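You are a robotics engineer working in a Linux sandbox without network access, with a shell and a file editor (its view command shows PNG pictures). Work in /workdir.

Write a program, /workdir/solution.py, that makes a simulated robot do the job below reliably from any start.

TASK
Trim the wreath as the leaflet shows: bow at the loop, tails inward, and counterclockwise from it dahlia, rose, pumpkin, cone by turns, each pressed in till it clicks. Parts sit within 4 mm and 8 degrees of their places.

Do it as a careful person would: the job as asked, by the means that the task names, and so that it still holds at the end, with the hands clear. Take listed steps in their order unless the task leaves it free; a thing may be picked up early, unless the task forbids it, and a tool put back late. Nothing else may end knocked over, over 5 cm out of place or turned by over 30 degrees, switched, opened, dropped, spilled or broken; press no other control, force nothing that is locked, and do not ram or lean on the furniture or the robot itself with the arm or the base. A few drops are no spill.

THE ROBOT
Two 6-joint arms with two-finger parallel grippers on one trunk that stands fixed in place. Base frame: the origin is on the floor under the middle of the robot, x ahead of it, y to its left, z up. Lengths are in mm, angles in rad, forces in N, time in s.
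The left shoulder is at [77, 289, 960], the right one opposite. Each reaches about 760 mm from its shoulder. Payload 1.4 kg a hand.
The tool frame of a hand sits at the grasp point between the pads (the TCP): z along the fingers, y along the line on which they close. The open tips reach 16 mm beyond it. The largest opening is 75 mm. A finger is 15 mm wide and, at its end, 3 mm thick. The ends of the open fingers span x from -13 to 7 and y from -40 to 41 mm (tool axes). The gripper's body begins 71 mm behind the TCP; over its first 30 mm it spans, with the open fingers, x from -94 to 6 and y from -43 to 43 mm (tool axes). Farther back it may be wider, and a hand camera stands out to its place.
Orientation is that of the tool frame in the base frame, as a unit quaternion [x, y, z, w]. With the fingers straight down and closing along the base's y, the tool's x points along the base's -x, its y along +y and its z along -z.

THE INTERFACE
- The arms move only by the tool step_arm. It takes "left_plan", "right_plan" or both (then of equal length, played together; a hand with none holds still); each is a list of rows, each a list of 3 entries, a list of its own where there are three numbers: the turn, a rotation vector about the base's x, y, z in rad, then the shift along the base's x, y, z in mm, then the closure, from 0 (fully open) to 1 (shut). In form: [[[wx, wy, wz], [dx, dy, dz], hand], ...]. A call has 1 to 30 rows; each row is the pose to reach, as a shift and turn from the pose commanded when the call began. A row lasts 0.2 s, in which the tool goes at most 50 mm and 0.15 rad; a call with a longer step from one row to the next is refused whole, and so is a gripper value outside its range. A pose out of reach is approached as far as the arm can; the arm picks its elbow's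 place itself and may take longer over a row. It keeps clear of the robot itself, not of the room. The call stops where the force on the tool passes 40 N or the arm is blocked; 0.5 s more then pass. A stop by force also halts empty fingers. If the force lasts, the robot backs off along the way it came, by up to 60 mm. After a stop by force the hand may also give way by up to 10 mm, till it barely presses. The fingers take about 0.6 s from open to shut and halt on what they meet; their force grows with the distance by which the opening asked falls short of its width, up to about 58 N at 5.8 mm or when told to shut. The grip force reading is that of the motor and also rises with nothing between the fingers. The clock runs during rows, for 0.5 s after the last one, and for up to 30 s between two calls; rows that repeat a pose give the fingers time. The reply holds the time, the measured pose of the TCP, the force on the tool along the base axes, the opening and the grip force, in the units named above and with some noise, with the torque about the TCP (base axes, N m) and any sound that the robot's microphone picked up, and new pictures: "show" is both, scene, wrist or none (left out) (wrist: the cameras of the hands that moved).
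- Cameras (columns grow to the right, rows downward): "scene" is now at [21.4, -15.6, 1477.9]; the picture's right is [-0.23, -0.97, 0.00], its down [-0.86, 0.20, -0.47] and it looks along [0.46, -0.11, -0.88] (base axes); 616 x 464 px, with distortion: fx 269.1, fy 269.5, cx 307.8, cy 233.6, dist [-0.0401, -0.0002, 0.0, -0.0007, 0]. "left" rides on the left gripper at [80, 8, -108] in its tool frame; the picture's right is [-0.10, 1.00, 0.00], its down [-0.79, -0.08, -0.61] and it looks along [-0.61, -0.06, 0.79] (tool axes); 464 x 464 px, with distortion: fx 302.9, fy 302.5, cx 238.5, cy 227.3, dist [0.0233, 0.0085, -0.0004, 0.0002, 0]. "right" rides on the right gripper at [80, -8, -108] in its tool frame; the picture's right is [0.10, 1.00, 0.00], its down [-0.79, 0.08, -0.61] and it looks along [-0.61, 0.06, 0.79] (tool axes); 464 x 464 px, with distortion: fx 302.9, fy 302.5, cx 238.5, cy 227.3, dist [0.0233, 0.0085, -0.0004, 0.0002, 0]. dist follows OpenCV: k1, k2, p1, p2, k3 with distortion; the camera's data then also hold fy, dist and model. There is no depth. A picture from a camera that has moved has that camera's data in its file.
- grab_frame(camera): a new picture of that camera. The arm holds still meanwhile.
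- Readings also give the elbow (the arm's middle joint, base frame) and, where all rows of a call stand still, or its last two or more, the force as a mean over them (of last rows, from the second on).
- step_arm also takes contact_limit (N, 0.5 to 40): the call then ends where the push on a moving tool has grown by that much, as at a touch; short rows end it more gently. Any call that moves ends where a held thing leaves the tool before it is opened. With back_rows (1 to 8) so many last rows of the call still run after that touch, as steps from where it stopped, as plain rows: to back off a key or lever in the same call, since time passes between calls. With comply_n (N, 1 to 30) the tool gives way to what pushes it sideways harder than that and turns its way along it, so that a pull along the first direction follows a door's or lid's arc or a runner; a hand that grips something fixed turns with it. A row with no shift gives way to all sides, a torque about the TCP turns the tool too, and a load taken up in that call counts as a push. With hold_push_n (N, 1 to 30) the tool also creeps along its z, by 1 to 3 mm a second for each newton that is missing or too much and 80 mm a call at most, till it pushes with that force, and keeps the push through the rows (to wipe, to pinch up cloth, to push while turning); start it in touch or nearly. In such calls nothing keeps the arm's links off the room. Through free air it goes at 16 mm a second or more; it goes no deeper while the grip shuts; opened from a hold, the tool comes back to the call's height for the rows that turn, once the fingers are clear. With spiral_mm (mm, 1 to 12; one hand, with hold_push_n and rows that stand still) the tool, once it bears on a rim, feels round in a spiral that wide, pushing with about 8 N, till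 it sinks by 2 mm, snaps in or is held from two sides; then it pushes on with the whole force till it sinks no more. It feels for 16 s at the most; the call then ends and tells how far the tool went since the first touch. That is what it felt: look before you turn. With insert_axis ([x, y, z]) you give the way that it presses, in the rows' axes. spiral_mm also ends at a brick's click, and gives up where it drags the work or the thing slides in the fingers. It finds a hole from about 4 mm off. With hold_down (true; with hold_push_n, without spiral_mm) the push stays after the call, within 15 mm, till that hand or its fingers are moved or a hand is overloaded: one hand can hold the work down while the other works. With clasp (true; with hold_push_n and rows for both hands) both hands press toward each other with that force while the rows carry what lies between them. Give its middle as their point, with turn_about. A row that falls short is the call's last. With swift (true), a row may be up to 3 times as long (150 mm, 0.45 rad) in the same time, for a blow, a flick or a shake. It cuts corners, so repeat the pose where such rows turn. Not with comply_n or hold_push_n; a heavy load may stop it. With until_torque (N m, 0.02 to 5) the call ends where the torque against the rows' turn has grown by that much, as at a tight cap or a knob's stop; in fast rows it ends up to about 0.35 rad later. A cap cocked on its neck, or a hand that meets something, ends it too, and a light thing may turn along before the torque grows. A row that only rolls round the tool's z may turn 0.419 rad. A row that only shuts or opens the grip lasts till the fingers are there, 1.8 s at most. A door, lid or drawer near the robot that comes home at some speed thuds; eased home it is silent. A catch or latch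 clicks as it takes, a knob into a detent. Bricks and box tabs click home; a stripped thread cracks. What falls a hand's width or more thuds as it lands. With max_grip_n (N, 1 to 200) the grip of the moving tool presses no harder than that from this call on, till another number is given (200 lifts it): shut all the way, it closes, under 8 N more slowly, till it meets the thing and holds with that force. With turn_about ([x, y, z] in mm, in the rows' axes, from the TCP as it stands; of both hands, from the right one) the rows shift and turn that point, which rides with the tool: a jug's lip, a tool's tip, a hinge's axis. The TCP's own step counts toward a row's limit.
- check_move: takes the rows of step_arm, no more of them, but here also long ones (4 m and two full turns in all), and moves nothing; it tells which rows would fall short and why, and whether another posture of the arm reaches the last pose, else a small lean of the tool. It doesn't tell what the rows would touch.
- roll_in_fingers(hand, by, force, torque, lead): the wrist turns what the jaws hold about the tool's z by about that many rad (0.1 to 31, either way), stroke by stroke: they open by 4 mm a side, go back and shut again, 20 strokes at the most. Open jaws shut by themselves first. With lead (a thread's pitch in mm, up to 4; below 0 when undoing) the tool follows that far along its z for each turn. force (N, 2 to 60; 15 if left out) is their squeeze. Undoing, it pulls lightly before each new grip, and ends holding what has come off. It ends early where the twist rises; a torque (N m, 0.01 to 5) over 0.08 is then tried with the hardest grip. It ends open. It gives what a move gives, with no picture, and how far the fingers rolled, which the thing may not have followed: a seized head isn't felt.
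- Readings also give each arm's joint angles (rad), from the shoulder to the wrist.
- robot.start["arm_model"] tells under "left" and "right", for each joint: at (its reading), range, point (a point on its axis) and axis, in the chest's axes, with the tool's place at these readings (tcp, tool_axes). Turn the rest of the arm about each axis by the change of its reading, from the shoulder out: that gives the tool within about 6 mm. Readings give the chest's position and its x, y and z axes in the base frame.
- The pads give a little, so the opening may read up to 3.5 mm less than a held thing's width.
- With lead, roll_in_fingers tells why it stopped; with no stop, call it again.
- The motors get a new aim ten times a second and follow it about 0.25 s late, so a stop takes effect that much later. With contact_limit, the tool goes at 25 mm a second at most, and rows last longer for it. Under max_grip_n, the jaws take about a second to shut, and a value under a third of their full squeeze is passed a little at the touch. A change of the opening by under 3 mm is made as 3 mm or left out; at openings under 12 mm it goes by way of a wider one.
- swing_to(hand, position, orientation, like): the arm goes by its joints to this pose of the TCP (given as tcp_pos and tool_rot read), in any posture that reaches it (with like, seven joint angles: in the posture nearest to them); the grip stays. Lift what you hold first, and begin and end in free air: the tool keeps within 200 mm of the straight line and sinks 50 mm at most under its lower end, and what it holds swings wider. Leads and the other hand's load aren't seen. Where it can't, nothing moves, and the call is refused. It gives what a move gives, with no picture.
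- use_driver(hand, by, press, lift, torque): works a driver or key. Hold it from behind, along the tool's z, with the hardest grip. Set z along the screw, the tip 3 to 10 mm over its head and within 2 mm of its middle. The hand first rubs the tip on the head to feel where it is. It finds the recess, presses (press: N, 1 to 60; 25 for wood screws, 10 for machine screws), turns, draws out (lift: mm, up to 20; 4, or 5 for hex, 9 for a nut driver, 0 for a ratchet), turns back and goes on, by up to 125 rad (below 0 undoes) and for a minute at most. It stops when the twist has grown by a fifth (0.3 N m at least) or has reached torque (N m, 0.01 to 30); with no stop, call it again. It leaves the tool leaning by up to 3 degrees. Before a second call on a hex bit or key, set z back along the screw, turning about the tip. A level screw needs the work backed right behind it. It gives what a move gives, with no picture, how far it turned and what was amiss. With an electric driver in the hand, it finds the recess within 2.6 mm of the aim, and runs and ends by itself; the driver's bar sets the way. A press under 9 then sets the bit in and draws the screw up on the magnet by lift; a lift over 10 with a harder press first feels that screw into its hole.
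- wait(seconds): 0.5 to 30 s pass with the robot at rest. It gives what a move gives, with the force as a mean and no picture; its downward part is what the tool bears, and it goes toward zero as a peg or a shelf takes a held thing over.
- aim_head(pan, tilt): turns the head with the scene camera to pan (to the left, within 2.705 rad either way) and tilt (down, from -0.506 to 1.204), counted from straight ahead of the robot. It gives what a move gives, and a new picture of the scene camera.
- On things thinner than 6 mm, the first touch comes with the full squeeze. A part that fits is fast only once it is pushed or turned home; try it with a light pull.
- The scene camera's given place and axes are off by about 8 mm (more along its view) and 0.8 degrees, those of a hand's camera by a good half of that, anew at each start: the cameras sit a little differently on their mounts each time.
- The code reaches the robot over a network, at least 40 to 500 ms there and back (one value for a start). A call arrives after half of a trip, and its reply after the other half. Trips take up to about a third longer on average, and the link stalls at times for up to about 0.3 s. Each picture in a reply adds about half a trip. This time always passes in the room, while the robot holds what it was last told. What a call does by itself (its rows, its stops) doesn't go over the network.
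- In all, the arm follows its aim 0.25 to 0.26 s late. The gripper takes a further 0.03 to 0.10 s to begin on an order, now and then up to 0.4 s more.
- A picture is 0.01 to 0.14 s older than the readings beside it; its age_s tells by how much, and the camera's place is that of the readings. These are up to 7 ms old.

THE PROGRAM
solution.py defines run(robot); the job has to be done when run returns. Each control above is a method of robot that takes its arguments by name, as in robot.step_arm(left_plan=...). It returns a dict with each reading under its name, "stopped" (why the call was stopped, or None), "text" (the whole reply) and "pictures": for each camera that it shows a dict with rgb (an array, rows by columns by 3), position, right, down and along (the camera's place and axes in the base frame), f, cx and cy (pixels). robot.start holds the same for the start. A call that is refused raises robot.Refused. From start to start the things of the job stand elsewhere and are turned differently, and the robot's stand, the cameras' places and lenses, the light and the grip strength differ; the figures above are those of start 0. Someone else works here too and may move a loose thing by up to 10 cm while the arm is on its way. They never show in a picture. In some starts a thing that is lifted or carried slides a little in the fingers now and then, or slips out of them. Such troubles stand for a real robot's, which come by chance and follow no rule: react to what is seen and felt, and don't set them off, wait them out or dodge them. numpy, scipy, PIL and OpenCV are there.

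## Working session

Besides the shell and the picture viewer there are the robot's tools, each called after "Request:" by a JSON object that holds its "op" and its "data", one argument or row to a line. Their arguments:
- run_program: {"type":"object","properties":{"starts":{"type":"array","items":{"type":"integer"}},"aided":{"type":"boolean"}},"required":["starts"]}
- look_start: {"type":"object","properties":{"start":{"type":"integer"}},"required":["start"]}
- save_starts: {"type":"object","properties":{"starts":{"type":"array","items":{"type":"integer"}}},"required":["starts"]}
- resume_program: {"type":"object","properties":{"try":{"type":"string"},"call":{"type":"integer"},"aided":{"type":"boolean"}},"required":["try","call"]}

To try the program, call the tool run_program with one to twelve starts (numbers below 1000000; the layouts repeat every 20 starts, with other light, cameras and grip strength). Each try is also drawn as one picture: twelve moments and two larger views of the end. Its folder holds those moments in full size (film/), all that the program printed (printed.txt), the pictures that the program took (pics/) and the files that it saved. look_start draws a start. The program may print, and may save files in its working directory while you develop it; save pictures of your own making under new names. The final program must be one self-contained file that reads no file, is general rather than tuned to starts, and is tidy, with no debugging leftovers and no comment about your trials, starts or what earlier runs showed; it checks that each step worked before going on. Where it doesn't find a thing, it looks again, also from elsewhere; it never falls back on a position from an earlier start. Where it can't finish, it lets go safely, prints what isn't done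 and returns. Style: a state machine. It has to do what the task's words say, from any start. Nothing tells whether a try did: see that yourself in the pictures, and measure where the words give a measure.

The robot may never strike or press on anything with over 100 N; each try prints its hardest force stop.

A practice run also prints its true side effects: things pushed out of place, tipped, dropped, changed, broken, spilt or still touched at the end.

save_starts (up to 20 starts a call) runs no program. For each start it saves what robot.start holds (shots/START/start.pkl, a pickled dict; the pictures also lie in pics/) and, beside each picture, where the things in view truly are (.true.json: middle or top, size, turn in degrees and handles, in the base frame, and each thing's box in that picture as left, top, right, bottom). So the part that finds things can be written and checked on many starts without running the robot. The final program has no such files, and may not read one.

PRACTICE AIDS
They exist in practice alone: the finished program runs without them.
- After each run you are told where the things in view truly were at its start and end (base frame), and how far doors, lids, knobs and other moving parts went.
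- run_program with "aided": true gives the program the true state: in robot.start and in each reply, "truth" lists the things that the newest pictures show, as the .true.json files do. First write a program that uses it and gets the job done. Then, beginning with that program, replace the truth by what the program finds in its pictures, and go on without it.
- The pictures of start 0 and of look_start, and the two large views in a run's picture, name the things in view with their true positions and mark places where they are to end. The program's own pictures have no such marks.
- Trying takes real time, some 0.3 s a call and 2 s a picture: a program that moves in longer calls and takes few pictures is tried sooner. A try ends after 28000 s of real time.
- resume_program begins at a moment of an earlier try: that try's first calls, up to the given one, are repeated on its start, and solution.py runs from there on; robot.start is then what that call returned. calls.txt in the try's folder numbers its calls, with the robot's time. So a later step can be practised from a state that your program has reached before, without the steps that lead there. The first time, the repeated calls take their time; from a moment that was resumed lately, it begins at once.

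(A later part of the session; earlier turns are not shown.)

```bash
cd /workdir && cat src/z_job.py
```

```text
# ---------------------------------------------------------------- the job, as a state machine

LEAST_LIKENESS = 200.0
MOST_ROUNDS = 18
MOST_SETBACKS = 60


class Job:
    """Each state is a method that returns the next state, or None at the end."""

    def __init__(self, robot):
        self.body = Body(robot)
        self.pilot = Pilot(self.body)
        self.room = self.calibration = self.planner = self.scene = self.places = None
        self.whites = {}
        self.part = self.hand = self.hole = self.handover = self.in_hand = None
        self.rounds = dict.fromkeys(KINDS, 0)
        self.duds, self.tried, self.missed, self.silent = [], [], [], []
        self.handlings = self.setbacks = 0

    def run(self, state):
        while state is not None:
            checkpoint(self, state)  #dev
            try:
                state = state()
            except (Setback, ValueError, IndexError) as setback:
                print(f"Setback: {setback}.")
                note("SETBACK", setback, "" if isinstance(setback, Setback) else traceback.format_exc())  #dev
                self.setbacks += 1
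                state = self.recover if self.setbacks < MOST_SETBACKS + 4 else None
        self.report()

    def survey(self):
        """Finds the ring and what stands round it."""
        for hand in HANDS:
            self.park(hand)
        for pan, tilt in ((0.0, 1.0), (0.0, 0.85), (0.25, 1.1), (-0.25, 1.1)):
            self.scene = View("scene", self.body.call("aim_head", pan=pan, tilt=tilt)["pictures"]["scene"])
            self.room = self.pilot.room = find_room(self.scene)
            if self.room is not None:
                return self.calibrate
        return None

    def calibrate(self):
        """Learns from the holes how the arms and cameras truly stand."""
        room = self.room
        self.calibration = Calibration(self.body.models, room.boards)
        pixels = self.scene.project(self.calibration.holes())
        for hand in HANDS:
            views, counts = [], []
            for q in calibration_tour(self.pilot, hand):
                if self.pilot.travel(hand, q):
                    views.append(self.body.look(hand))
                    counts.append(len(self.calibration.add(views[-1])))
            note("holes", counts)  #dev
            if np.count_nonzero(counts) < max(3, 0.6 * len(counts)):
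                raise Setback("the ring's holes aren't where they seemed to be")
            self.calibration.add_fingertips(views)
            self.whites[hand] = table_colour([self.body.repose(view) for view in views], room.ring)
            self.park(hand)
        self.calibration.digest()
        self.scene.pose = trued_pose(self.scene, pixels, self.calibration.holes())
        self.whites["scene"] = table_colour([self.scene], room.ring)
        again = find_room(self.scene) or room
        room.block, room.leaflet, room.wall, room.front = again.block, again.leaflet, again.wall, again.front
        self.planner, self.places = Planner(self.pilot), [board.where for board in room.boards]
        return self.choose

    def choose(self):
        """Looks over the table and settles on the next part."""
        self.overlook()
        if not self.due():
            return None
        self.planner.loose = self.likely_parts(self.scene)
        return self.examine if self.settle_on(self.planner.loose) else self.search

    def search(self):
        """Looks for a missing part from close by, all over the table."""
        self.room.front = GRID_X[0]
        for hand in HANDS:
            for q in search_tour(self.pilot, hand):
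                if self.pilot.travel(hand, q) and self.settle_on(self.likely_parts(self.body.look(hand))):
                    self.park(OTHER[self.hand])
                    return self.examine
            self.park(hand)
        self.rounds[self.due()[0]] += MOST_ROUNDS // 3
        return self.choose

    def examine(self):
        """Finds how the part and its near neighbours lie, from close looks."""
        planner, sights = self.planner, []
        for count, q in enumerate(close_views(planner, self.hand, self.part.middle)):
            self.travel(self.hand, q)
            sights.append(self.sight(self.hand))
            if count:
                fit, score = self.seek_on_table(self.part, sights)
                directions = np.array([sight.camera.pos for sight in sights]) - fit.part.middle
                if score < 0 or fit.stem > 15 and angle_between(directions[:, None], directions).max() > rad(40):
                    break
        note("EXAMINE", self.part.kind.name, self.hand, fit.part.middle, "tilt", np.degrees(angle_between(fit.part.axis, UP)), "score", score, "head", fit.head, "stem", fit.stem, "true", truth_near(self.part.kind, fit.part.middle))  #dev
        if score < LEAST_LIKENESS or (fit.stem < 6 and fit.head < 0.4):
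            self.duds.append(self.part)
            raise Setback(f"no {self.part.kind.name} is where one seemed to be")
        self.part = fit.part
        self.hole = planner.hole_of(self.part)
        if self.hole is not None:
            return self.press_home
        for i, other in enumerate(planner.loose):
            if norm(other.middle - self.part.middle) < (85 if other.kind.round and self.part.kind.round else 120):
                fit, score = self.seek_on_table(other, sights)
                planner.loose[i] = fit.part if score > LEAST_LIKENESS else other
        return self.pick

    def pick(self):
        body, hand, part = self.body, self.hand, self.part
        grasp = self.planner.best_grasp(hand, part, self.missed)
        if grasp.cost > 1.5:
            grasp = min(grasp, self.planner.best_grasp(OTHER[hand], part, self.missed), key=lambda each: each.cost)
        hand = self.hand = grasp.hand
        note("GRASP", hand, "cost", grasp.cost, grasp.tool.pos, "z", grasp.tool.rot[:, 2] * 10, "open", grasp.opening, "axis in hand", grasp.held.axis * 10)  #dev
        if not np.isfinite(grasp.cost):
            raise Setback(f"the {part.kind.name} is out of reach")
        self.missed.append(grasp.tool)
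        self.park(OTHER[hand])
        body.grip(hand, grasp.opening)
        self.travel(hand, body.models[hand].joints(lifted(grasp.tool, grasp.opening)))
        sight = self.sight(hand)
        shown = likeness(part, sight)[0]
        note("  last look", shown)  #dev
        if shown < 0:
            raise Setback(f"the {part.kind.name} is no longer there")
        if body.straight(hand, grasp.tool, pace=0.4) or body.settle(hand, grasp.tool, 1.2, tries=2) > 5:
            raise Setback(f"the way to the {part.kind.name} is blocked")
        self.close_on(hand, grasp, part.on(body.tool(hand).inverse()))
        self.rise(hand)
        self.missed.pop()
        return self.inspect

    def inspect(self):
        """Measures with both hands' cameras how the part sits in the fingers."""
        body, hand, other = self.body, self.hand, OTHER[self.hand]
        middle = lift(self.room.ring.where[:2], PASS_Z)
        self.park(other)
        tool, held = Pose(middle, leaning(outward(hand, middle), rad(35))), self.pilot.loads[hand]
        self.travel(hand, body.models[hand].joints(lifted(tool, body.width(hand), held)))
        tool = body.tool(hand)
        sights = [self.sight(hand, tool, 0.3)]
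        for attempt in range(3):
            q = side_view(self.pilot, hand, sights)
            if q is not None and self.pilot.travel(other, q):
                sights.append(self.sight(other, tool, 1.2))
            fit, score = seek_part(held.kind, sights, held.middle, 12.0, expected=held)
            note("INSPECT", hand, "w", body.width(hand), "middle", fit.part.middle, "axis", fit.part.axis * 10, "tip moved", fit.part.pose.pos - held.pose.pos, "score", score, "head", fit.head, "stem", fit.stem, "doubt", np.degrees(fit.tilt_doubt), fit.place_doubt)  #dev
            held = self.pilot.loads[hand] = fit.part
            if fit.tilt_doubt < rad(2.2) and fit.stem > 20:
                break
        self.check_load(hand)
        self.in_hand = seen_in_hand(held, sights[0])
        cost = self.planner.best_seat(hand, held)[0] + (0 if body.width(hand) > 0.7 * held.kind.width else np.inf)
        note("  seat cost", cost)  #dev
        if cost > 1.5 and self.handlings < 5:
            self.handover = self.planner.best_pass(hand, held)
            if self.handover is not None and self.handover[1].cost + PASS_COST < cost:
                return self.hand_over
        return self.insert if cost < 6 else self.lay_down

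    def hand_over(self):
        """Passes the part to the other hand, which takes it in a better grip."""
        body, giver, (tool, grasp) = self.body, self.hand, self.handover
        taker = grasp.hand
        note("PASS", giver, "cost", grasp.cost, "width", grasp.width, "axis in taker", grasp.held.axis * 10, "giver z", tool.rot[:, 2] * 10, "taker z", grasp.tool.rot[:, 2] * 10)  #dev
        self.handlings += 1
        self.park(taker)
        self.travel(giver, body.models[giver].joints(tool))
        goal = body.tool(giver) @ tool.inverse() @ grasp.tool
        body.grip(taker, grasp.opening)
        self.travel(taker, body.models[taker].joints(backed(goal, 55)))
        body.settle(taker, backed(goal, 55), 1.5, tries=1)
        try:
            if body.straight(taker, goal, pace=0.3) or body.settle(taker, goal, 1.2, tries=2) > 4:
                raise Setback("the hands met")
            self.check_load(giver)
            self.close_on(taker, grasp, self.pilot.loads[giver].on(body.tool(taker).inverse() @ body.tool(giver)))
            body.grip(giver, body.width(giver) + 12)
            self.pilot.loads[giver], self.hand = None, taker
        finally:
            empty = OTHER[self.hand]
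            body.straight(empty, backed(body.tool(empty), 55), pace=0.4)
        self.check_load(taker)
        return self.inspect

    def insert(self):
        """Sets the peg into a hole and presses it home, if the fingers leave room for that."""
        body, hand, ring = self.body, self.hand, self.room.ring
        self.park(OTHER[hand])
        held = self.pilot.loads[hand]
        cost, hole, rot = self.planner.best_seat(hand, held)
        rot = rot @ held.pose.rot.T
        note("SEAT", hole, "cost", cost, "z", rot[:, 2] * 10)  #dev
        self.travel(hand, hole_view(self.planner, hand, Pose(ring.holes()[hole] - rot @ held.pose.pos, rot), ring.holes()[hole]))
        sight = self.sight(hand, body.tool(hand), 0.3)
        before = ring.holes()[hole]  #dev
        self.calibration.relocate(ring, ring.where, 2.5)
        seen = self.calibration.add(sight.view, needed=4.0)
        self.calibration.digest()
        slid = norm(seen_in_hand(held, sight) - self.in_hand).max()
        note("  holes", seen, hole in seen, "moved", ring.holes()[hole] - before, "slid", slid)  #dev
        if not any(seen < len(HOLE_KINDS)):
            raise Setback("the ring's holes aren't where they were")
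        if slid > 2.0 + self.handlings / 2:
            raise Setback(f"the {held.kind.name} has slid in the fingers")
        tool = Pose(ring.holes()[hole] - rot @ held.pose.pos, rot)
        self.travel(hand, body.models[hand].joints(lifted(tool, body.width(hand), held)))
        if body.straight(hand, tool.shifted(12 * UP), pace=0.5):
            raise Setback("the way to the hole is blocked")
        insertion = Insertion(body, hand, held, rot, ring.holes()[hole])
        if not any(insertion.peck() for attempt in range(10)):
            insertion.withdraw()
            raise Setback(f"the {held.kind.name} didn't find its hole")
        room = self.planner.finger_room(tool.shifted(-PEG_LENGTH * UP), body.width(hand))
        insertion.lower(room)
        clicked = room > 1.5 and norm(held.middle) < 25 and insertion.press(25.0, -PEG_LENGTH)
        note("DONE" if clicked else "SET", hole, "pecks", len(insertion.touches) + 1, "room", room, "tip", insertion.offset())  #dev
        self.release(hand)
        self.part = seated(ring, hole)
        if clicked:
            self.planner.filled.add(hole)
        return self.choose if clicked else self.examine

    def press_home(self):
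        """Presses with the fingertips on a part that stands in its hole."""
        body, kind = self.body, self.part.kind
        crown, opening = self.part.pose.place(kind.corners[:, 2].max() * UP), 14.0 * kind.round
        hand, tool = self.planner.best_press(crown, opening)
        note("TAMP", hand, crown, "z", tool.rot[:, 2] * 10)  #dev
        self.park(OTHER[hand])
        body.grip(hand, opening)
        self.travel(hand, body.models[hand].joints(lifted(tool.shifted(15 * UP), opening)))
        touch = Touch(body, hand, FINGER_END, tool.rot, crown)
        for height in (12.0, 7.0, 7.0):
            touch.go(touch.joints([0.0, 0.0], height))
        touch.push(1.5, sink=8.0)
        clicked = touch.press(30.0, 12.0)
        note("DONE" if clicked else "SILENT", self.hole)  #dev
        self.rise(hand)
        self.silent = [hole for hole in self.silent if hole != self.hole] if clicked else self.silent + [self.hole]
        if clicked or self.silent.count(self.hole) > 2:
            self.planner.filled.add(self.hole)
            return self.choose
        self.hand = hand
        body.grip(hand, FULL_OPENING)
        return self.examine

    def lay_down(self):
        """Lets go of the part on the table inside the ring."""
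        body, hand = self.body, self.hand
        held = self.pilot.loads[hand]
        places = lift(self.room.ring.where[:2] + square_grid(32.0, 32.0).reshape(-1, 2), TABLE_Z)
        crowding = tightness(parts_distance(self.planner.loose, places + 20 * UP) - 35) + norm(places - places[4]) / 50
        swing, lean = grid_of(rad(np.arange(-180, 180, 20)), rad(np.arange(-30, 51, 10)))
        rot = leaning(swing, lean)
        lowest = (held.pose.place(held.kind.corners) @ rot[:, 2].T).min(0)
        tools = Pose(places[crowding.argmin()] - apply(rot, held.middle) * [1, 1, 0] + np.outer(2 - lowest, UP), rot)
        tool = tools[(self.planner.pose_costs(hand, tools, body.width(hand) + 10) - rot[:, 2] @ held.axis).argmin()]
        self.park(OTHER[hand])
        self.travel(hand, body.models[hand].joints(lifted(tool, body.width(hand), held)))
        body.straight(hand, tool, pace=0.4)
        self.release(hand)
        return self.choose

    def recover(self):
        """Brings the hands into the free air and goes on with what they still hold."""
        self.body.call("wait", seconds=0.5)
        for hand in HANDS:
            if self.body.width(hand) < 3:
                self.pilot.loads[hand] = None
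            self.rise(hand)
        if self.planner is None:
            return self.survey if self.setbacks < 4 else None
        if self.pilot.loads[self.hand or "left"] is None:
            return self.choose
        self.handlings += 1
        if self.handlings > 6 or self.setbacks >= MOST_SETBACKS:
            return self.lay_down
        self.overlook()
        return self.inspect

    def report(self):
        filled = self.planner.filled if self.planner else set()
        for hole, kind in enumerate(HOLE_KINDS):
            if hole not in filled or hole in self.silent:
                print(f"Not done: the {kind.name} at hole {hole}", "didn't click." if hole in filled else "isn't in.")
        print(f"{len(filled - set(self.silent))} of {len(HOLE_KINDS)} parts have clicked home.")

    # Steps that the states share.

    def due(self):
        """The kinds that are still to be done, in the leaflet's order."""
        return [kind for kind in KINDS
                if self.planner.free_holes(kind) and self.rounds[kind] < MOST_ROUNDS and self.setbacks < MOST_SETBACKS]

    def overlook(self):
        """Takes a new picture of the table, clear of the arms, and follows any board that has been moved."""
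        for hand in HANDS:
            self.park(hand)
        view = View("scene", self.body.call("grab_frame", camera="scene")["pictures"]["scene"])
        view.pose = self.scene.pose
        for board, place in zip(self.room.boards, self.places):
            where = traced(board, place, self.scene, view)
            if norm((where - board.where) * [1, 1, 130]) > 7:
                note("BOARD MOVED", where - board.where)  #dev
                self.calibration.relocate(board, where, 4.0)
        self.scene, self.places = view, [board.where for board in self.room.boards]

    def likely_parts(self, view):
        """The loose parts that a picture shows, as many of each kind as are missing."""
        planner = self.planner
        spots = spot_parts(view, self.whites[view.camera], self.room, planner.sockets(), planner.placed())
        for spot in spots:
            spot.score -= 0.3 * sum(same_place(spot.part, dud) for dud in self.duds)
        spots = sorted((spot for spot in spots if spot.score > 0.3), key=lambda spot: -spot.score)
        note("spots", [(s.part.middle[:2].round().tolist(), round(float(s.score), 2)) for s in spots if s.part.kind is self.due()[0]][:6])  #dev
        return [part for kind in KINDS for part in
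                [spot.part for spot in spots if spot.part.kind is kind][:len(planner.free_holes(kind))]]

    def settle_on(self, parts):
        """Chooses the part of the due kind that has given least trouble; tells whether there is one."""
        candidates = [part for part in parts if [part.kind] == self.due()[:1]]
        if candidates:
            self.part = min(candidates, key=lambda part: sum(same_place(part, other) for other in self.tried))
            self.planner.loose = [part for part in self.planner.loose if not same_place(part, self.part)]
            self.tried.append(self.part)
            self.hand = min(HANDS, key=lambda hand: norm(self.part.middle - arm_base(hand)))
            self.rounds[self.part.kind] += 1
            self.handlings = 0
        return bool(candidates)

    def sight(self, hand, frame=None, doubt=0.5):
        hands = [(self.body.tool(each), self.body.width(each)) for each in (HANDS if frame else [hand])]
        return Sight(self.body.look(hand), self.whites[hand], hands, frame, doubt)

    def seek_on_table(self, part, sights):
        return seek_part(part.kind, sights, lift(part.middle[:2], 774.0), [24.0, 24.0, 21.0], self.planner.sockets())

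    def check_load(self, hand):
        if self.pilot.loads[hand] is not None and self.body.width(hand) < 3:
            raise Setback(f"the {self.pilot.loads[hand].kind.name} has slipped out of the fingers")

    def travel(self, hand, q):
        arrived = self.pilot.travel(hand, q)
        self.check_load(hand)
        if not arrived:
            raise Setback(f"the {hand} hand didn't get through")

    def park(self, hand):
        if not self.pilot.rest(hand):
            raise Setback(f"the {hand} hand didn't get to its rest")
        if self.pilot.loads[hand] is None:
            self.body.grip(hand, FULL_OPENING)

    def rise(self, hand):
        tool = self.body.tool(hand)
        goal = lifted(tool, self.body.width(hand), self.pilot.loads[hand])
        if tool.gap(goal)[0] > 4:
            self.body.straight(hand, goal, pace=0.4)
        self.check_load(hand)

    def close_on(self, hand, grasp, held):
        width = self.body.grip(hand, 0.0)
        if not 0.35 * grasp.width < width < grasp.width + 18:
            self.body.grip(hand, grasp.opening)
            raise Setback(f"the fingers missed the {held.kind.name}")
        self.pilot.loads[hand] = Part(held.kind, held.pose.shifted([0.0, grasp.held.middle[1] - held.middle[1], 0.0]))

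    def release(self, hand):
        self.body.grip(hand, self.body.width(hand) + 9)
        self.pilot.loads[hand] = None
        self.rise(hand)
        self.body.grip(hand, FULL_OPENING)


def run(robot):
    job = Job(robot)
    job.run(job.survey)
```

```bash
cd /workdir && cat dev/build.py dev/tail.py dev/S.py dev/sum.py dev/bench.py dev/x22.py; ls dev tmp runs | head -150
```

```text
"""build.py final | dev [RUN CALL [STATE]] [file.py ...]"""
import glob,sys,re
s='\n\n'.join(open(f).read() for f in sorted(glob.glob('/workdir/src/*.py')))
a=sys.argv[1:]
if a[0]=='final': s=''.join(l for l in s.splitlines(True) if not l.rstrip().endswith('#dev'))
else:
    s+='\n\n'+open('/workdir/dev/tail.py').read()
    r=[x for x in a[1:] if not x.endswith('.py')]
    if r: s+='\nRESUME=%r\n'%((r[0],int(r[1]),*r[2:]),)
    for x in a[1:]:
        if x.endswith('.py'): s+='\n\n'+open(x).read()
compile(s,'solution','exec');open('/workdir/solution.py','w').write(s)
import resource,sys,pickle,os,time,traceback,io
np.set_printoptions(precision=1,suppress=True,linewidth=200)
class Logged:
    def __init__(s,robot):
        s.robot=robot;s.start=robot.start;s.Refused=robot.Refused;s.n=0;s.f=open('dev.txt','w');s.p=open('log.pk','wb');s.keep('start',{},robot.start);s.clock=0;s.truth=robot.start.get('truth')
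    def keep(s,name,k,r):
        r=dict(r);r['pictures']={c:{**p,'rgb':cv2.imencode('.png',np.ascontiguousarray(p['rgb']))[1]} for c,p in (r.get('pictures') or {}).items()}
        pickle.dump((name,k,r),s.p);s.p.flush()
    def say(s,*a): print(*a,file=s.f,flush=True)
    def __getattr__(s,name):
        def f(**k):
            r=getattr(s.robot,name)(**k);s.n+=1;s.keep(name,k,r);s.clock=r.get('clock',s.clock);s.truth=r.get('truth',s.truth)
            extra=[l for l in r['text'].split('\n') if l and not l.startswith(('left_','right_','chest','head','clock','stops so','right joints','left joints'))]
            h=None if name!='step_arm' else 'left' if 'left_plan' in k else 'right'
            if h: s.say('   #%d'%(s.n+OFFSET),h[0],{a:b for a,b in k.items() if 'plan' not in a} or '',len(k[h+'_plan']),np.array(k[h+'_plan'][-1][1]),'->',np.array(r[h+'_tcp_pos']),'F',np.array(r[h+'_wrist_force']),'w',r[h+'_width'],r[h+'_grasp_force'],'t',r.get('clock'),extra or '')
            else: s.say('   #%d'%(s.n+OFFSET),name,k)
            return r
        return f
def note(*a): LOG.say(*[('%.2f'%x if isinstance(x,float) else x) for x in a])
def checkpoint(job,state):
    if os.path.exists('/workdir/STOP') or os.path.exists('STOP'): raise KeyboardInterrupt
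    note('==',state.__name__,'#%d'%(LOG.n+OFFSET),'t',LOG.clock,'cpu %.0f'%time.process_time(),'mb',resource.getrusage(0).ru_maxrss>>10,time.strftime('%H:%M:%S'))
    if state.__name__ in KEEP:
        robot,job.body.robot=job.body.robot,None;job.body.reading.pop('pictures',None)
        class P(pickle.Pickler):
            def persistent_id(s,o): return o.name if isinstance(o,Kind) else 'class '+o.__name__ if isinstance(o,type) and globals().get(o.__name__) is o and o.__module__==Job.__module__ else None
        P(open('state%d.pk'%(LOG.n+OFFSET),'wb')).dump((job,state.__name__));job.body.robot=robot
def restore(path):
    class U(pickle.Unpickler):
        def persistent_load(s,i): return globals()[i[6:]] if i.startswith('class ') else next(k for k in KINDS if k.name==i)
    return U(open(path,'rb')).load()
KEEP=('choose','examine','pick','inspect','hand_over','insert','press_home')
RESUME=None;OFFSET=0;EXPERIMENT=None
def run(robot):
    global LOG,OFFSET
    LOG=Logged(robot)
    try:
        if RESUME:
            OFFSET=RESUME[1];job,state=restore('/workdir/runs/%s/state%d.pk'%RESUME[:2]);job.body.robot=LOG
            fresh=Job.__new__(Job);fresh.body=job.body
            if len(RESUME)>2: state=RESUME[2]
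            if 'upgrade' in globals(): upgrade(job)
        else: job,state=Job(LOG),'survey'
        if EXPERIMENT: EXPERIMENT(job)
        else: job.run(getattr(job,state))
    except KeyboardInterrupt: print('dev stop')
    except Exception:
        LOG.say(traceback.format_exc());print('CRASH',traceback.format_exc()[-600:])
def _pickler(f):
    class P(pickle.Pickler):
        def persistent_id(s,o): return o.name if isinstance(o,Kind) else 'class '+o.__name__ if isinstance(o,type) and globals().get(o.__name__) is o and o.__module__==Job.__module__ else None
    return P(f)
_look,_sight,_seek=Body.look,Sight.__init__,seek_part
def _look2(s,hand):
    v=_look(s,hand);v.call=LOG.n;return v
def _sight2(s,view,*a,**k):
    _sight(s,view,*a,**k);s.args=(view,a,k)
def overlay(part,sights,size=200,span=62):
    ims=[]
    for s in sights:
        c=s.project(part.middle-6*part.axis);k=size/(2*span*s.scale(part.middle)/1.2);sg=1 if s.view.camera=='scene' else -1
        M=np.array([[sg*k,0,size/2-sg*k*c[0]],[0,sg*k,size/2-sg*k*c[1]]])
        im=cv2.warpAffine((255*np.clip(s.image[...,::-1]/1.3,0,1)**.7).astype(np.uint8),M,(size,size),flags=cv2.INTER_CUBIC)
        try:
            for p in s.project(outline(part,s)[0])@M[:,:2].T+M[:,2]: cv2.circle(im,(int(p[0]*8),int(p[1]*8)),5,(255,255,0),-1,cv2.LINE_AA,3)
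        except Exception: pass
        ims.append(im)
    return np.hstack(ims)
def truth_near(kind,point):
    T=[t for t in LOG.truth or [] if kind.name in t['name']]
    t=min(T,key=lambda t:norm(np.array(t['centre'])-point),default=None)
    return t and (t['centre'],t['tilt'],t['yaw'])
def seek_part(kind,sights,*a,**k):
    fit,score=_seek(kind,sights,*a,**k)
    if isinstance(LOG,Logged):
        import copy
        os.makedirs('fits',exist_ok=True);name='fits/%04d_%d'%(LOG.n+OFFSET,len([f for f in os.listdir('fits') if f.startswith('%04d'%(LOG.n+OFFSET)) and f.endswith('pk')]));S=[]
        for s in sights: v=copy.copy(s.args[0]);v.rgb=None;S.append((v,*s.args[1:]))
        _pickler(open(name+'.pk','wb')).dump((kind,S,a,k,fit,score,LOG.truth));cv2.imwrite(name+'.png',overlay(fit.part,sights))
    return fit,score
Body.look,Sight.__init__=_look2,_sight2
import sys,glob,pickle,time,os
sys.path.insert(0,'/workdir/tmp')
for _f in sorted(glob.glob('/workdir/src/*.py'))+['/workdir/dev/tail.py']: exec(compile(open(_f).read(),_f,'exec'))
np.set_printoptions(precision=2,suppress=True,linewidth=170)
from mont import mont
class _Q:
    n=0;clock=0;truth=None
    def say(s,*a): print(*a)
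LOG=_Q()
def read_pose(r,h): return Pose(np.array(r[h+'_tcp_pos'],float),Rotation.from_quat(r[h+'_tool_rot']).as_matrix())
def models_of(start): return {h:ArmModel(h,read_pose(start,h).inverse()@given_pose(start['pictures'][h])) for h in HANDS}
def true_ring(start):
    t=[t for t in start['truth'] if 'ring' in t['name']][0];a=rad(t['yaw']+90)
    return Ring(np.array([t['centre'][0]-21*np.cos(a),t['centre'][1]-21*np.sin(a),a]))
def read_log(run,want=None):
    "list of (name,args,reply); pictures decoded for the calls in want (all if None). Index = call number less the resume offset"
    L=[];f=open('/workdir/runs/%s/log.pk'%run,'rb')
    while True:
        try: n,k,r=pickle.load(f)
        except Exception: return L
        if want is None or len(L) in want:
            for p in r['pictures'].values(): p['rgb']=cv2.imdecode(p['rgb'],1)
        else: r['pictures']={}
        L.append((n,k,r))
def offset_of(run):
    import re;m=re.search(r"^RESUME=\('[^']*', (\d+)",open('/workdir/runs/%s/solution.py'%run).read(),re.M);return int(m.group(1)) if m else 0
def state_of(run,call=None):
    cs=sorted(int(f.split('state')[-1][:-3]) for f in glob.glob('/workdir/runs/%s/state*.pk'%run))
    c=cs[0] if call is None else max(x for x in cs if x<=call)
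    return restore('/workdir/runs/%s/state%d.pk'%(run,c))[0]
def log_views(L,models):
    play={h:0. for h in HANDS};prev=L[0][2];out=[]
    for i,(n,k,r) in enumerate(L):
        r={**prev,'pictures':{},**r}
        for h in HANDS:
            dq=inverse(h,read_pose(r,h))[0]-inverse(h,read_pose(prev,h))[0];play[h]=np.clip(play[h]+dq,-ArmModel.BASE_PLAY,ArmModel.BASE_PLAY)
        prev=r
        for c,p in r.get('pictures',{}).items():
            if n=='grab_frame' and c!=k['camera']:continue
            v=View(c,p);v.call=i;v.r=r;v.qs={h:inverse(h,read_pose(r,h))-np.eye(6)[0]*play[h] for h in HANDS}
            if c in HANDS:
                v.q=inverse(c,v.pose@models[c].given_mount.inverse());v.q[0]-=play[c];v.opening=r[c+'_width']
            out.append(v)
    return out
def repose(v,models):
    if v.camera in HANDS: m=models[v.camera];v.tool=m.tool(v.q);v.pose=v.tool@m.mount()
def up(v): return (v.rgb[::-1,::-1,::-1] if v.camera!='scene' else v.rgb[...,::-1]).copy()
def true_things(L):
    T=[]
    for n,k,r in L:
        for t in r.get('truth') or []:
            if ('pick' in t['name'] or 'bow' in t['name']) and not any(u['name']==t['name'] and norm(np.array(u['centre'])-t['centre'])<10 for u in T): T.append(t)
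    return T
_logs={}
def load_fit(path):
    kind,S,a,k,fit,score,truth=restore(path);run=path.split('runs/')[1].split('/')[0]
    if run not in _logs:
        _logs.clear();f=open('/workdir/runs/%s/log.pk'%run,'rb');_logs[run]=[]
        try:
            while True: _logs[run].append(pickle.load(f)[2]['pictures'])
        except Exception: pass
    sights=[]
    for v,aa,kk in S: v.rgb=cv2.imdecode(_logs[run][v.call][v.camera]['rgb'],1);sights.append(Sight(v,*aa,**kk))
    return kind,sights,a,k,fit,score,truth
def tiles(ims,labels,width=1800,out='/workdir/tmp/m.png'):
    rows=[[]];w=0
    for im,l in zip(ims,labels):
        im=im.copy();cv2.putText(im,l,(2,12),0,.42,(0,255,255),1,cv2.LINE_AA);im[:,-2:]=255;im[-1:]=255
        if w+im.shape[1]>width: rows.append([]);w=0
        rows[-1].append(im);w+=im.shape[1]
    rows=[np.hstack(r) for r in rows];W=max(r.shape[1] for r in rows)
    cv2.imwrite(out,np.vstack([np.pad(r,((0,0),(0,W-r.shape[1]),(0,0))) for r in rows]))
exec(open('/workdir/dev/up16.py').read(),globals());upgrade16=upgrade;del upgrade
"sum.py RUNPREFIX [-v]: one line per cycle"
import sys,glob,re
for d in sorted(sum([glob.glob('/workdir/runs/%s*'%a) for a in sys.argv[1:] if a[0]!='-'],[])):
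    try: T=open(d+'/dev.txt').read().split('\n')
    except Exception: continue
    out=[];cur='';last='';done=0;odd=False;pk=[]
    def flush():
        global cur,odd
        if cur and (odd or '-v' in sys.argv): out.append(cur)
        cur='';odd=False
    for l in T:
        w=l.replace('[',' ').replace(']',' ').split()
        if not w: continue
        if w[0]=='==':
            last=l
            if w[1]=='choose': flush();cur=w[2];np_=0
            if w[1] in('search','lay_down'): cur+=' '+w[1].upper()+w[2];odd=True
        elif w[0]=='EXAMINE':
            m=re.search(r'true \(\[(.*?)\], (\S+),',l);cur+=' %s %s(%.0f,%.0f) t%.0f/%s s%.0f'%(w[1],w[2][0],float(w[3]),float(w[4]),float(w[7]),m and m.group(2),float(w[9]))
        elif w[0]=='GRASP': cur+=' G%s%s'%(w[1][0],w[3]);odd|=float(w[3])>3
        elif w[0]=='last': cur+='/%.0f'%float(w[2])
        elif w[0]=='INSPECT': cur+=' I(%.0f,%.0f)'%(float(w[w.index('stem')+1]),float(w[w.index('doubt')+1]))
        elif w[0]=='PASS': cur+=' PASS%s'%w[3];np_+=1;odd|=np_>1
        elif w[0]=='SEAT': cur+=' h%s c%s'%(w[1],w[3])
        elif w[0]=='holes' and 'slid' in w: cur+=' sl%.1f'%float(w[-1])+('' if 'True' in w else ' unseen')
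        elif w[0]=='PRESS': f=w[1]
        elif w[0] in('DONE','SET','SILENT'):
            cur+=' %s'%w[0]+(' p'+w[3] if len(w)>3 else '')+' F'+f;done+=w[0]=='DONE';odd|=w[0]!='DONE'
            if len(w)>3: pk.append(int(w[3]));odd|=int(w[3])>5
        elif w[0]=='TAMP': cur+=' TAMP'
        elif w[0] in('SETBACK','BOARD','TURN'): cur+=' <%s %s>'%(l[:70].replace('SETBACK ',''),last.split()[2]);odd=True
        elif w[0]=='Traceback': cur+=' TRACEBACK';odd=True
        elif w[0][0]=='#' and re.search(r't [\d.]+ \[',l):
            e=re.search(r't [\d.]+ (\[.*)',l).group(1).strip()
            if e!="['heard: snap']": cur+=' {%s %s}'%(w[0],e[2:-2][:90]);odd=True
    flush()
    print(d.split('/')[-1],'done',done,'pecks',''.join(str(min(p,9)) for p in pk),'|',last[3:])
    for o in out: print('  ',o)
"bench.py KIND[,KIND] RUN...: plans the whole handling offline, with noise"
import sys;sys.path.insert(0,'/workdir/dev')
from S import *
import re
rng=np.random.default_rng(int(os.environ.get('SEED',0)))
def chain(job,part):
    pl,body=job.planner,job.body;t0=time.time()
    for h in HANDS: job.pilot.loads[h]=None;body.reading[h+'_width']=75.
    hand=min(HANDS,key=lambda h:norm(part.middle-arm_base(h)));g=pl.best_grasp(hand,part)
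    if g.cost>1.5: g=min(g,pl.best_grasp(OTHER[hand],part),key=lambda e:e.cost)
    out='G%s%.1f w%.0f'%(g.hand[0],g.cost,g.width);n=0
    if not np.isfinite(g.cost): return out+' FAIL',9
    while True:
        hand=g.hand;held=g.held.nudged(rng.normal(size=6)*[.025,.025,.025,1,.5,1]);job.pilot.loads={hand:held,OTHER[hand]:None};body.reading[hand+'_width']=g.width;body.reading[OTHER[hand]+'_width']=75.
        cost=pl.best_seat(hand,held)[0]+(0 if g.width>0.7*held.kind.width else np.inf)
        if cost>1.5 and n<5:
            ho=pl.best_pass(hand,held)
            if ho is not None and ho[1].cost+PASS_COST<cost: g=ho[1];n+=1;out+=' P%.1f w%.0f'%(g.cost,g.width);continue
        return out+' seat %.1f'%cost+(' LAY' if cost>=6 else '')+' (%.0fs)'%(time.time()-t0),n+5*(cost>=6)
def rest(kind,xy,tilt,az):
    rot=axis_turn(2,az)@axis_turn(1,rad(tilt));z=TABLE_Z-(kind.corners@rot[2]).min()+.3
    return Part(kind,Pose(lift(xy-kind.waist*rot[:2,2],z),rot))
for run in sys.argv[2:]:
    T=open('/workdir/runs/%s/dev.txt'%run).read();job=state_of(run)
    if run[:3]=='016': upgrade16(job)
    for kind in [k for k in KINDS if k.name in sys.argv[1]]:
        job.planner.loose=[];job.planner.filled={h for h,k in enumerate(HOLE_KINDS) if KINDS.index(k)<KINDS.index(kind)}
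        if kind is BOW: parts=[state_of(run,int(re.findall(r'== pick #(\d+)',T)[0])).part]
        else:
            parts=[]
            for t in true_things(read_log(run,[])):
                if kind.name in t['name'] and t['tilt']>20:
                    for k in range(30):
                        p=rest(kind,np.array(t['centre'][:2],float),t['tilt'],rng.uniform(0,7));c=p.pose.place(kind.corners)
                        if min(room_distance(job.room,c).min(),table_distance(job.room,c).min())>-1.5: parts.append(p);break
        for p in parts:
            out,n=chain(job,p);print(run,kind.name,p.middle[:2].round(),'t%.0f'%np.degrees(angle_between(p.axis,UP)),out,'<<<' if n>2 else '',flush=True)
            if kind.round: job.planner.filled.add(job.planner.free_holes(kind)[rng.integers(len(job.planner.free_holes(kind)))]) if len(job.planner.free_holes(kind))>1 else 0
print('mb',resource.getrusage(0).ru_maxrss>>10)
def EXPERIMENT(job):
    body,pl=job.body,job.planner
    hand='right'
    place=np.array([700.0,-120.0,TABLE_Z])
    pl.loose=[]
    rot=leaning(outward(hand,place),rad(50))
    tool=Pose(place-rot@FINGER_END,rot)
    body.grip(hand,0.0)
    job.travel(hand,body.models[hand].joints(lifted(tool.shifted(15*UP),0.0)))
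    for force,up,hold,down in ((18,12,2,8),(22,12,2,8),(26,12,2,8),(26,18,2,9),(30,12,2,9),(30,9,2,9)):
        note('-----',force,up)
        t=Touch(body,hand,FINGER_END,rot,place)
        for h in (12.,7.): t.go(t.joints([0.,0.],h))
        t.push(1.5,sink=8.0)
        q=body.q(hand);s=joint_strain(hand,q,FINGER_END,0.0)
        give=forward(hand,q)[0].gap(forward(hand,q+s)[0])[0];note('give',give,'lag',give*force)
        path=np.vstack([np.linspace(t.aim,q+force*s,up+1)]+[q+force*s]*hold+[np.linspace(q+force*s,t.aim,down+1)[1:]])
        P=forward(hand,path)[0]
        r=body.step(hand,P.pos[1:]-P.pos[0],turn_vector(P.rot[1:]@P.rot[0].T))
        note('P',t.offset(),body.force(hand))
        if r['stopped']: t.aim=None
        t.go(t.joints(t.offset()[:2],15.))
dev:
S.py
X.py
__pycache__
bench.py
bowonly.py
build.py
exp1.py
holes.py
lib0.py
stop.py
sum.py
tail.py
up16.py
x22.py

runs:
002_start1
003_start0
004_start0
004_start1
004_start19
004_start7
005_start2
006_start3
007_start7
008_start0
008_start13
008_start3
008_start4
008_start7
009_start7
010_start7
011_start7
012_start7
013_start7
014_start7
015_start7
016_start0
016_start1
016_start2
016_start3
016_start4
016_start5
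016_start6
016_start7
016_start8
016_start9
017_start7
018_start0
018_start3
018_start7
018_start9
019_start1
019_start19
019_start3
019_start7
019_start9
020_start10
020_start11
020_start12
020_start13
020_start14
020_start15
020_start3
020_start9
021_start1
021_start10
021_start13
021_start14
021_start3
021_start8
022_start13
023_start13

tmp:
__pycache__
a1.py
a2.py
a3.py
a4.py
a5.py
a6.py
a7.py
a8.py
b1.py
b2.py
b3.py
b9.py
base.py
byaw.py
c1.py
c2.py
c3.py
c4.py
c5.py
d1.py
d2.py
d3.py
d4.py
d5.py
d6.py
d7.py
e1.py
f1.py
f2.py
f3.py
fits.py
g1.py
g2.py
g3.py
g4.py
g5.py
g6.py
h1.py
h2.py
h3.py
h4.py
h5.py
kin0.py
left.png
m.png
m0.png
mont.py
o1
o2
p1.py
refit.py
right.png
ringviews.pkl
scene.png
show.py
sight.pkl
sight2.pkl
t1.py
tab.py
tab2.py
w1.py
z1.py
z2.py
z3.py
```

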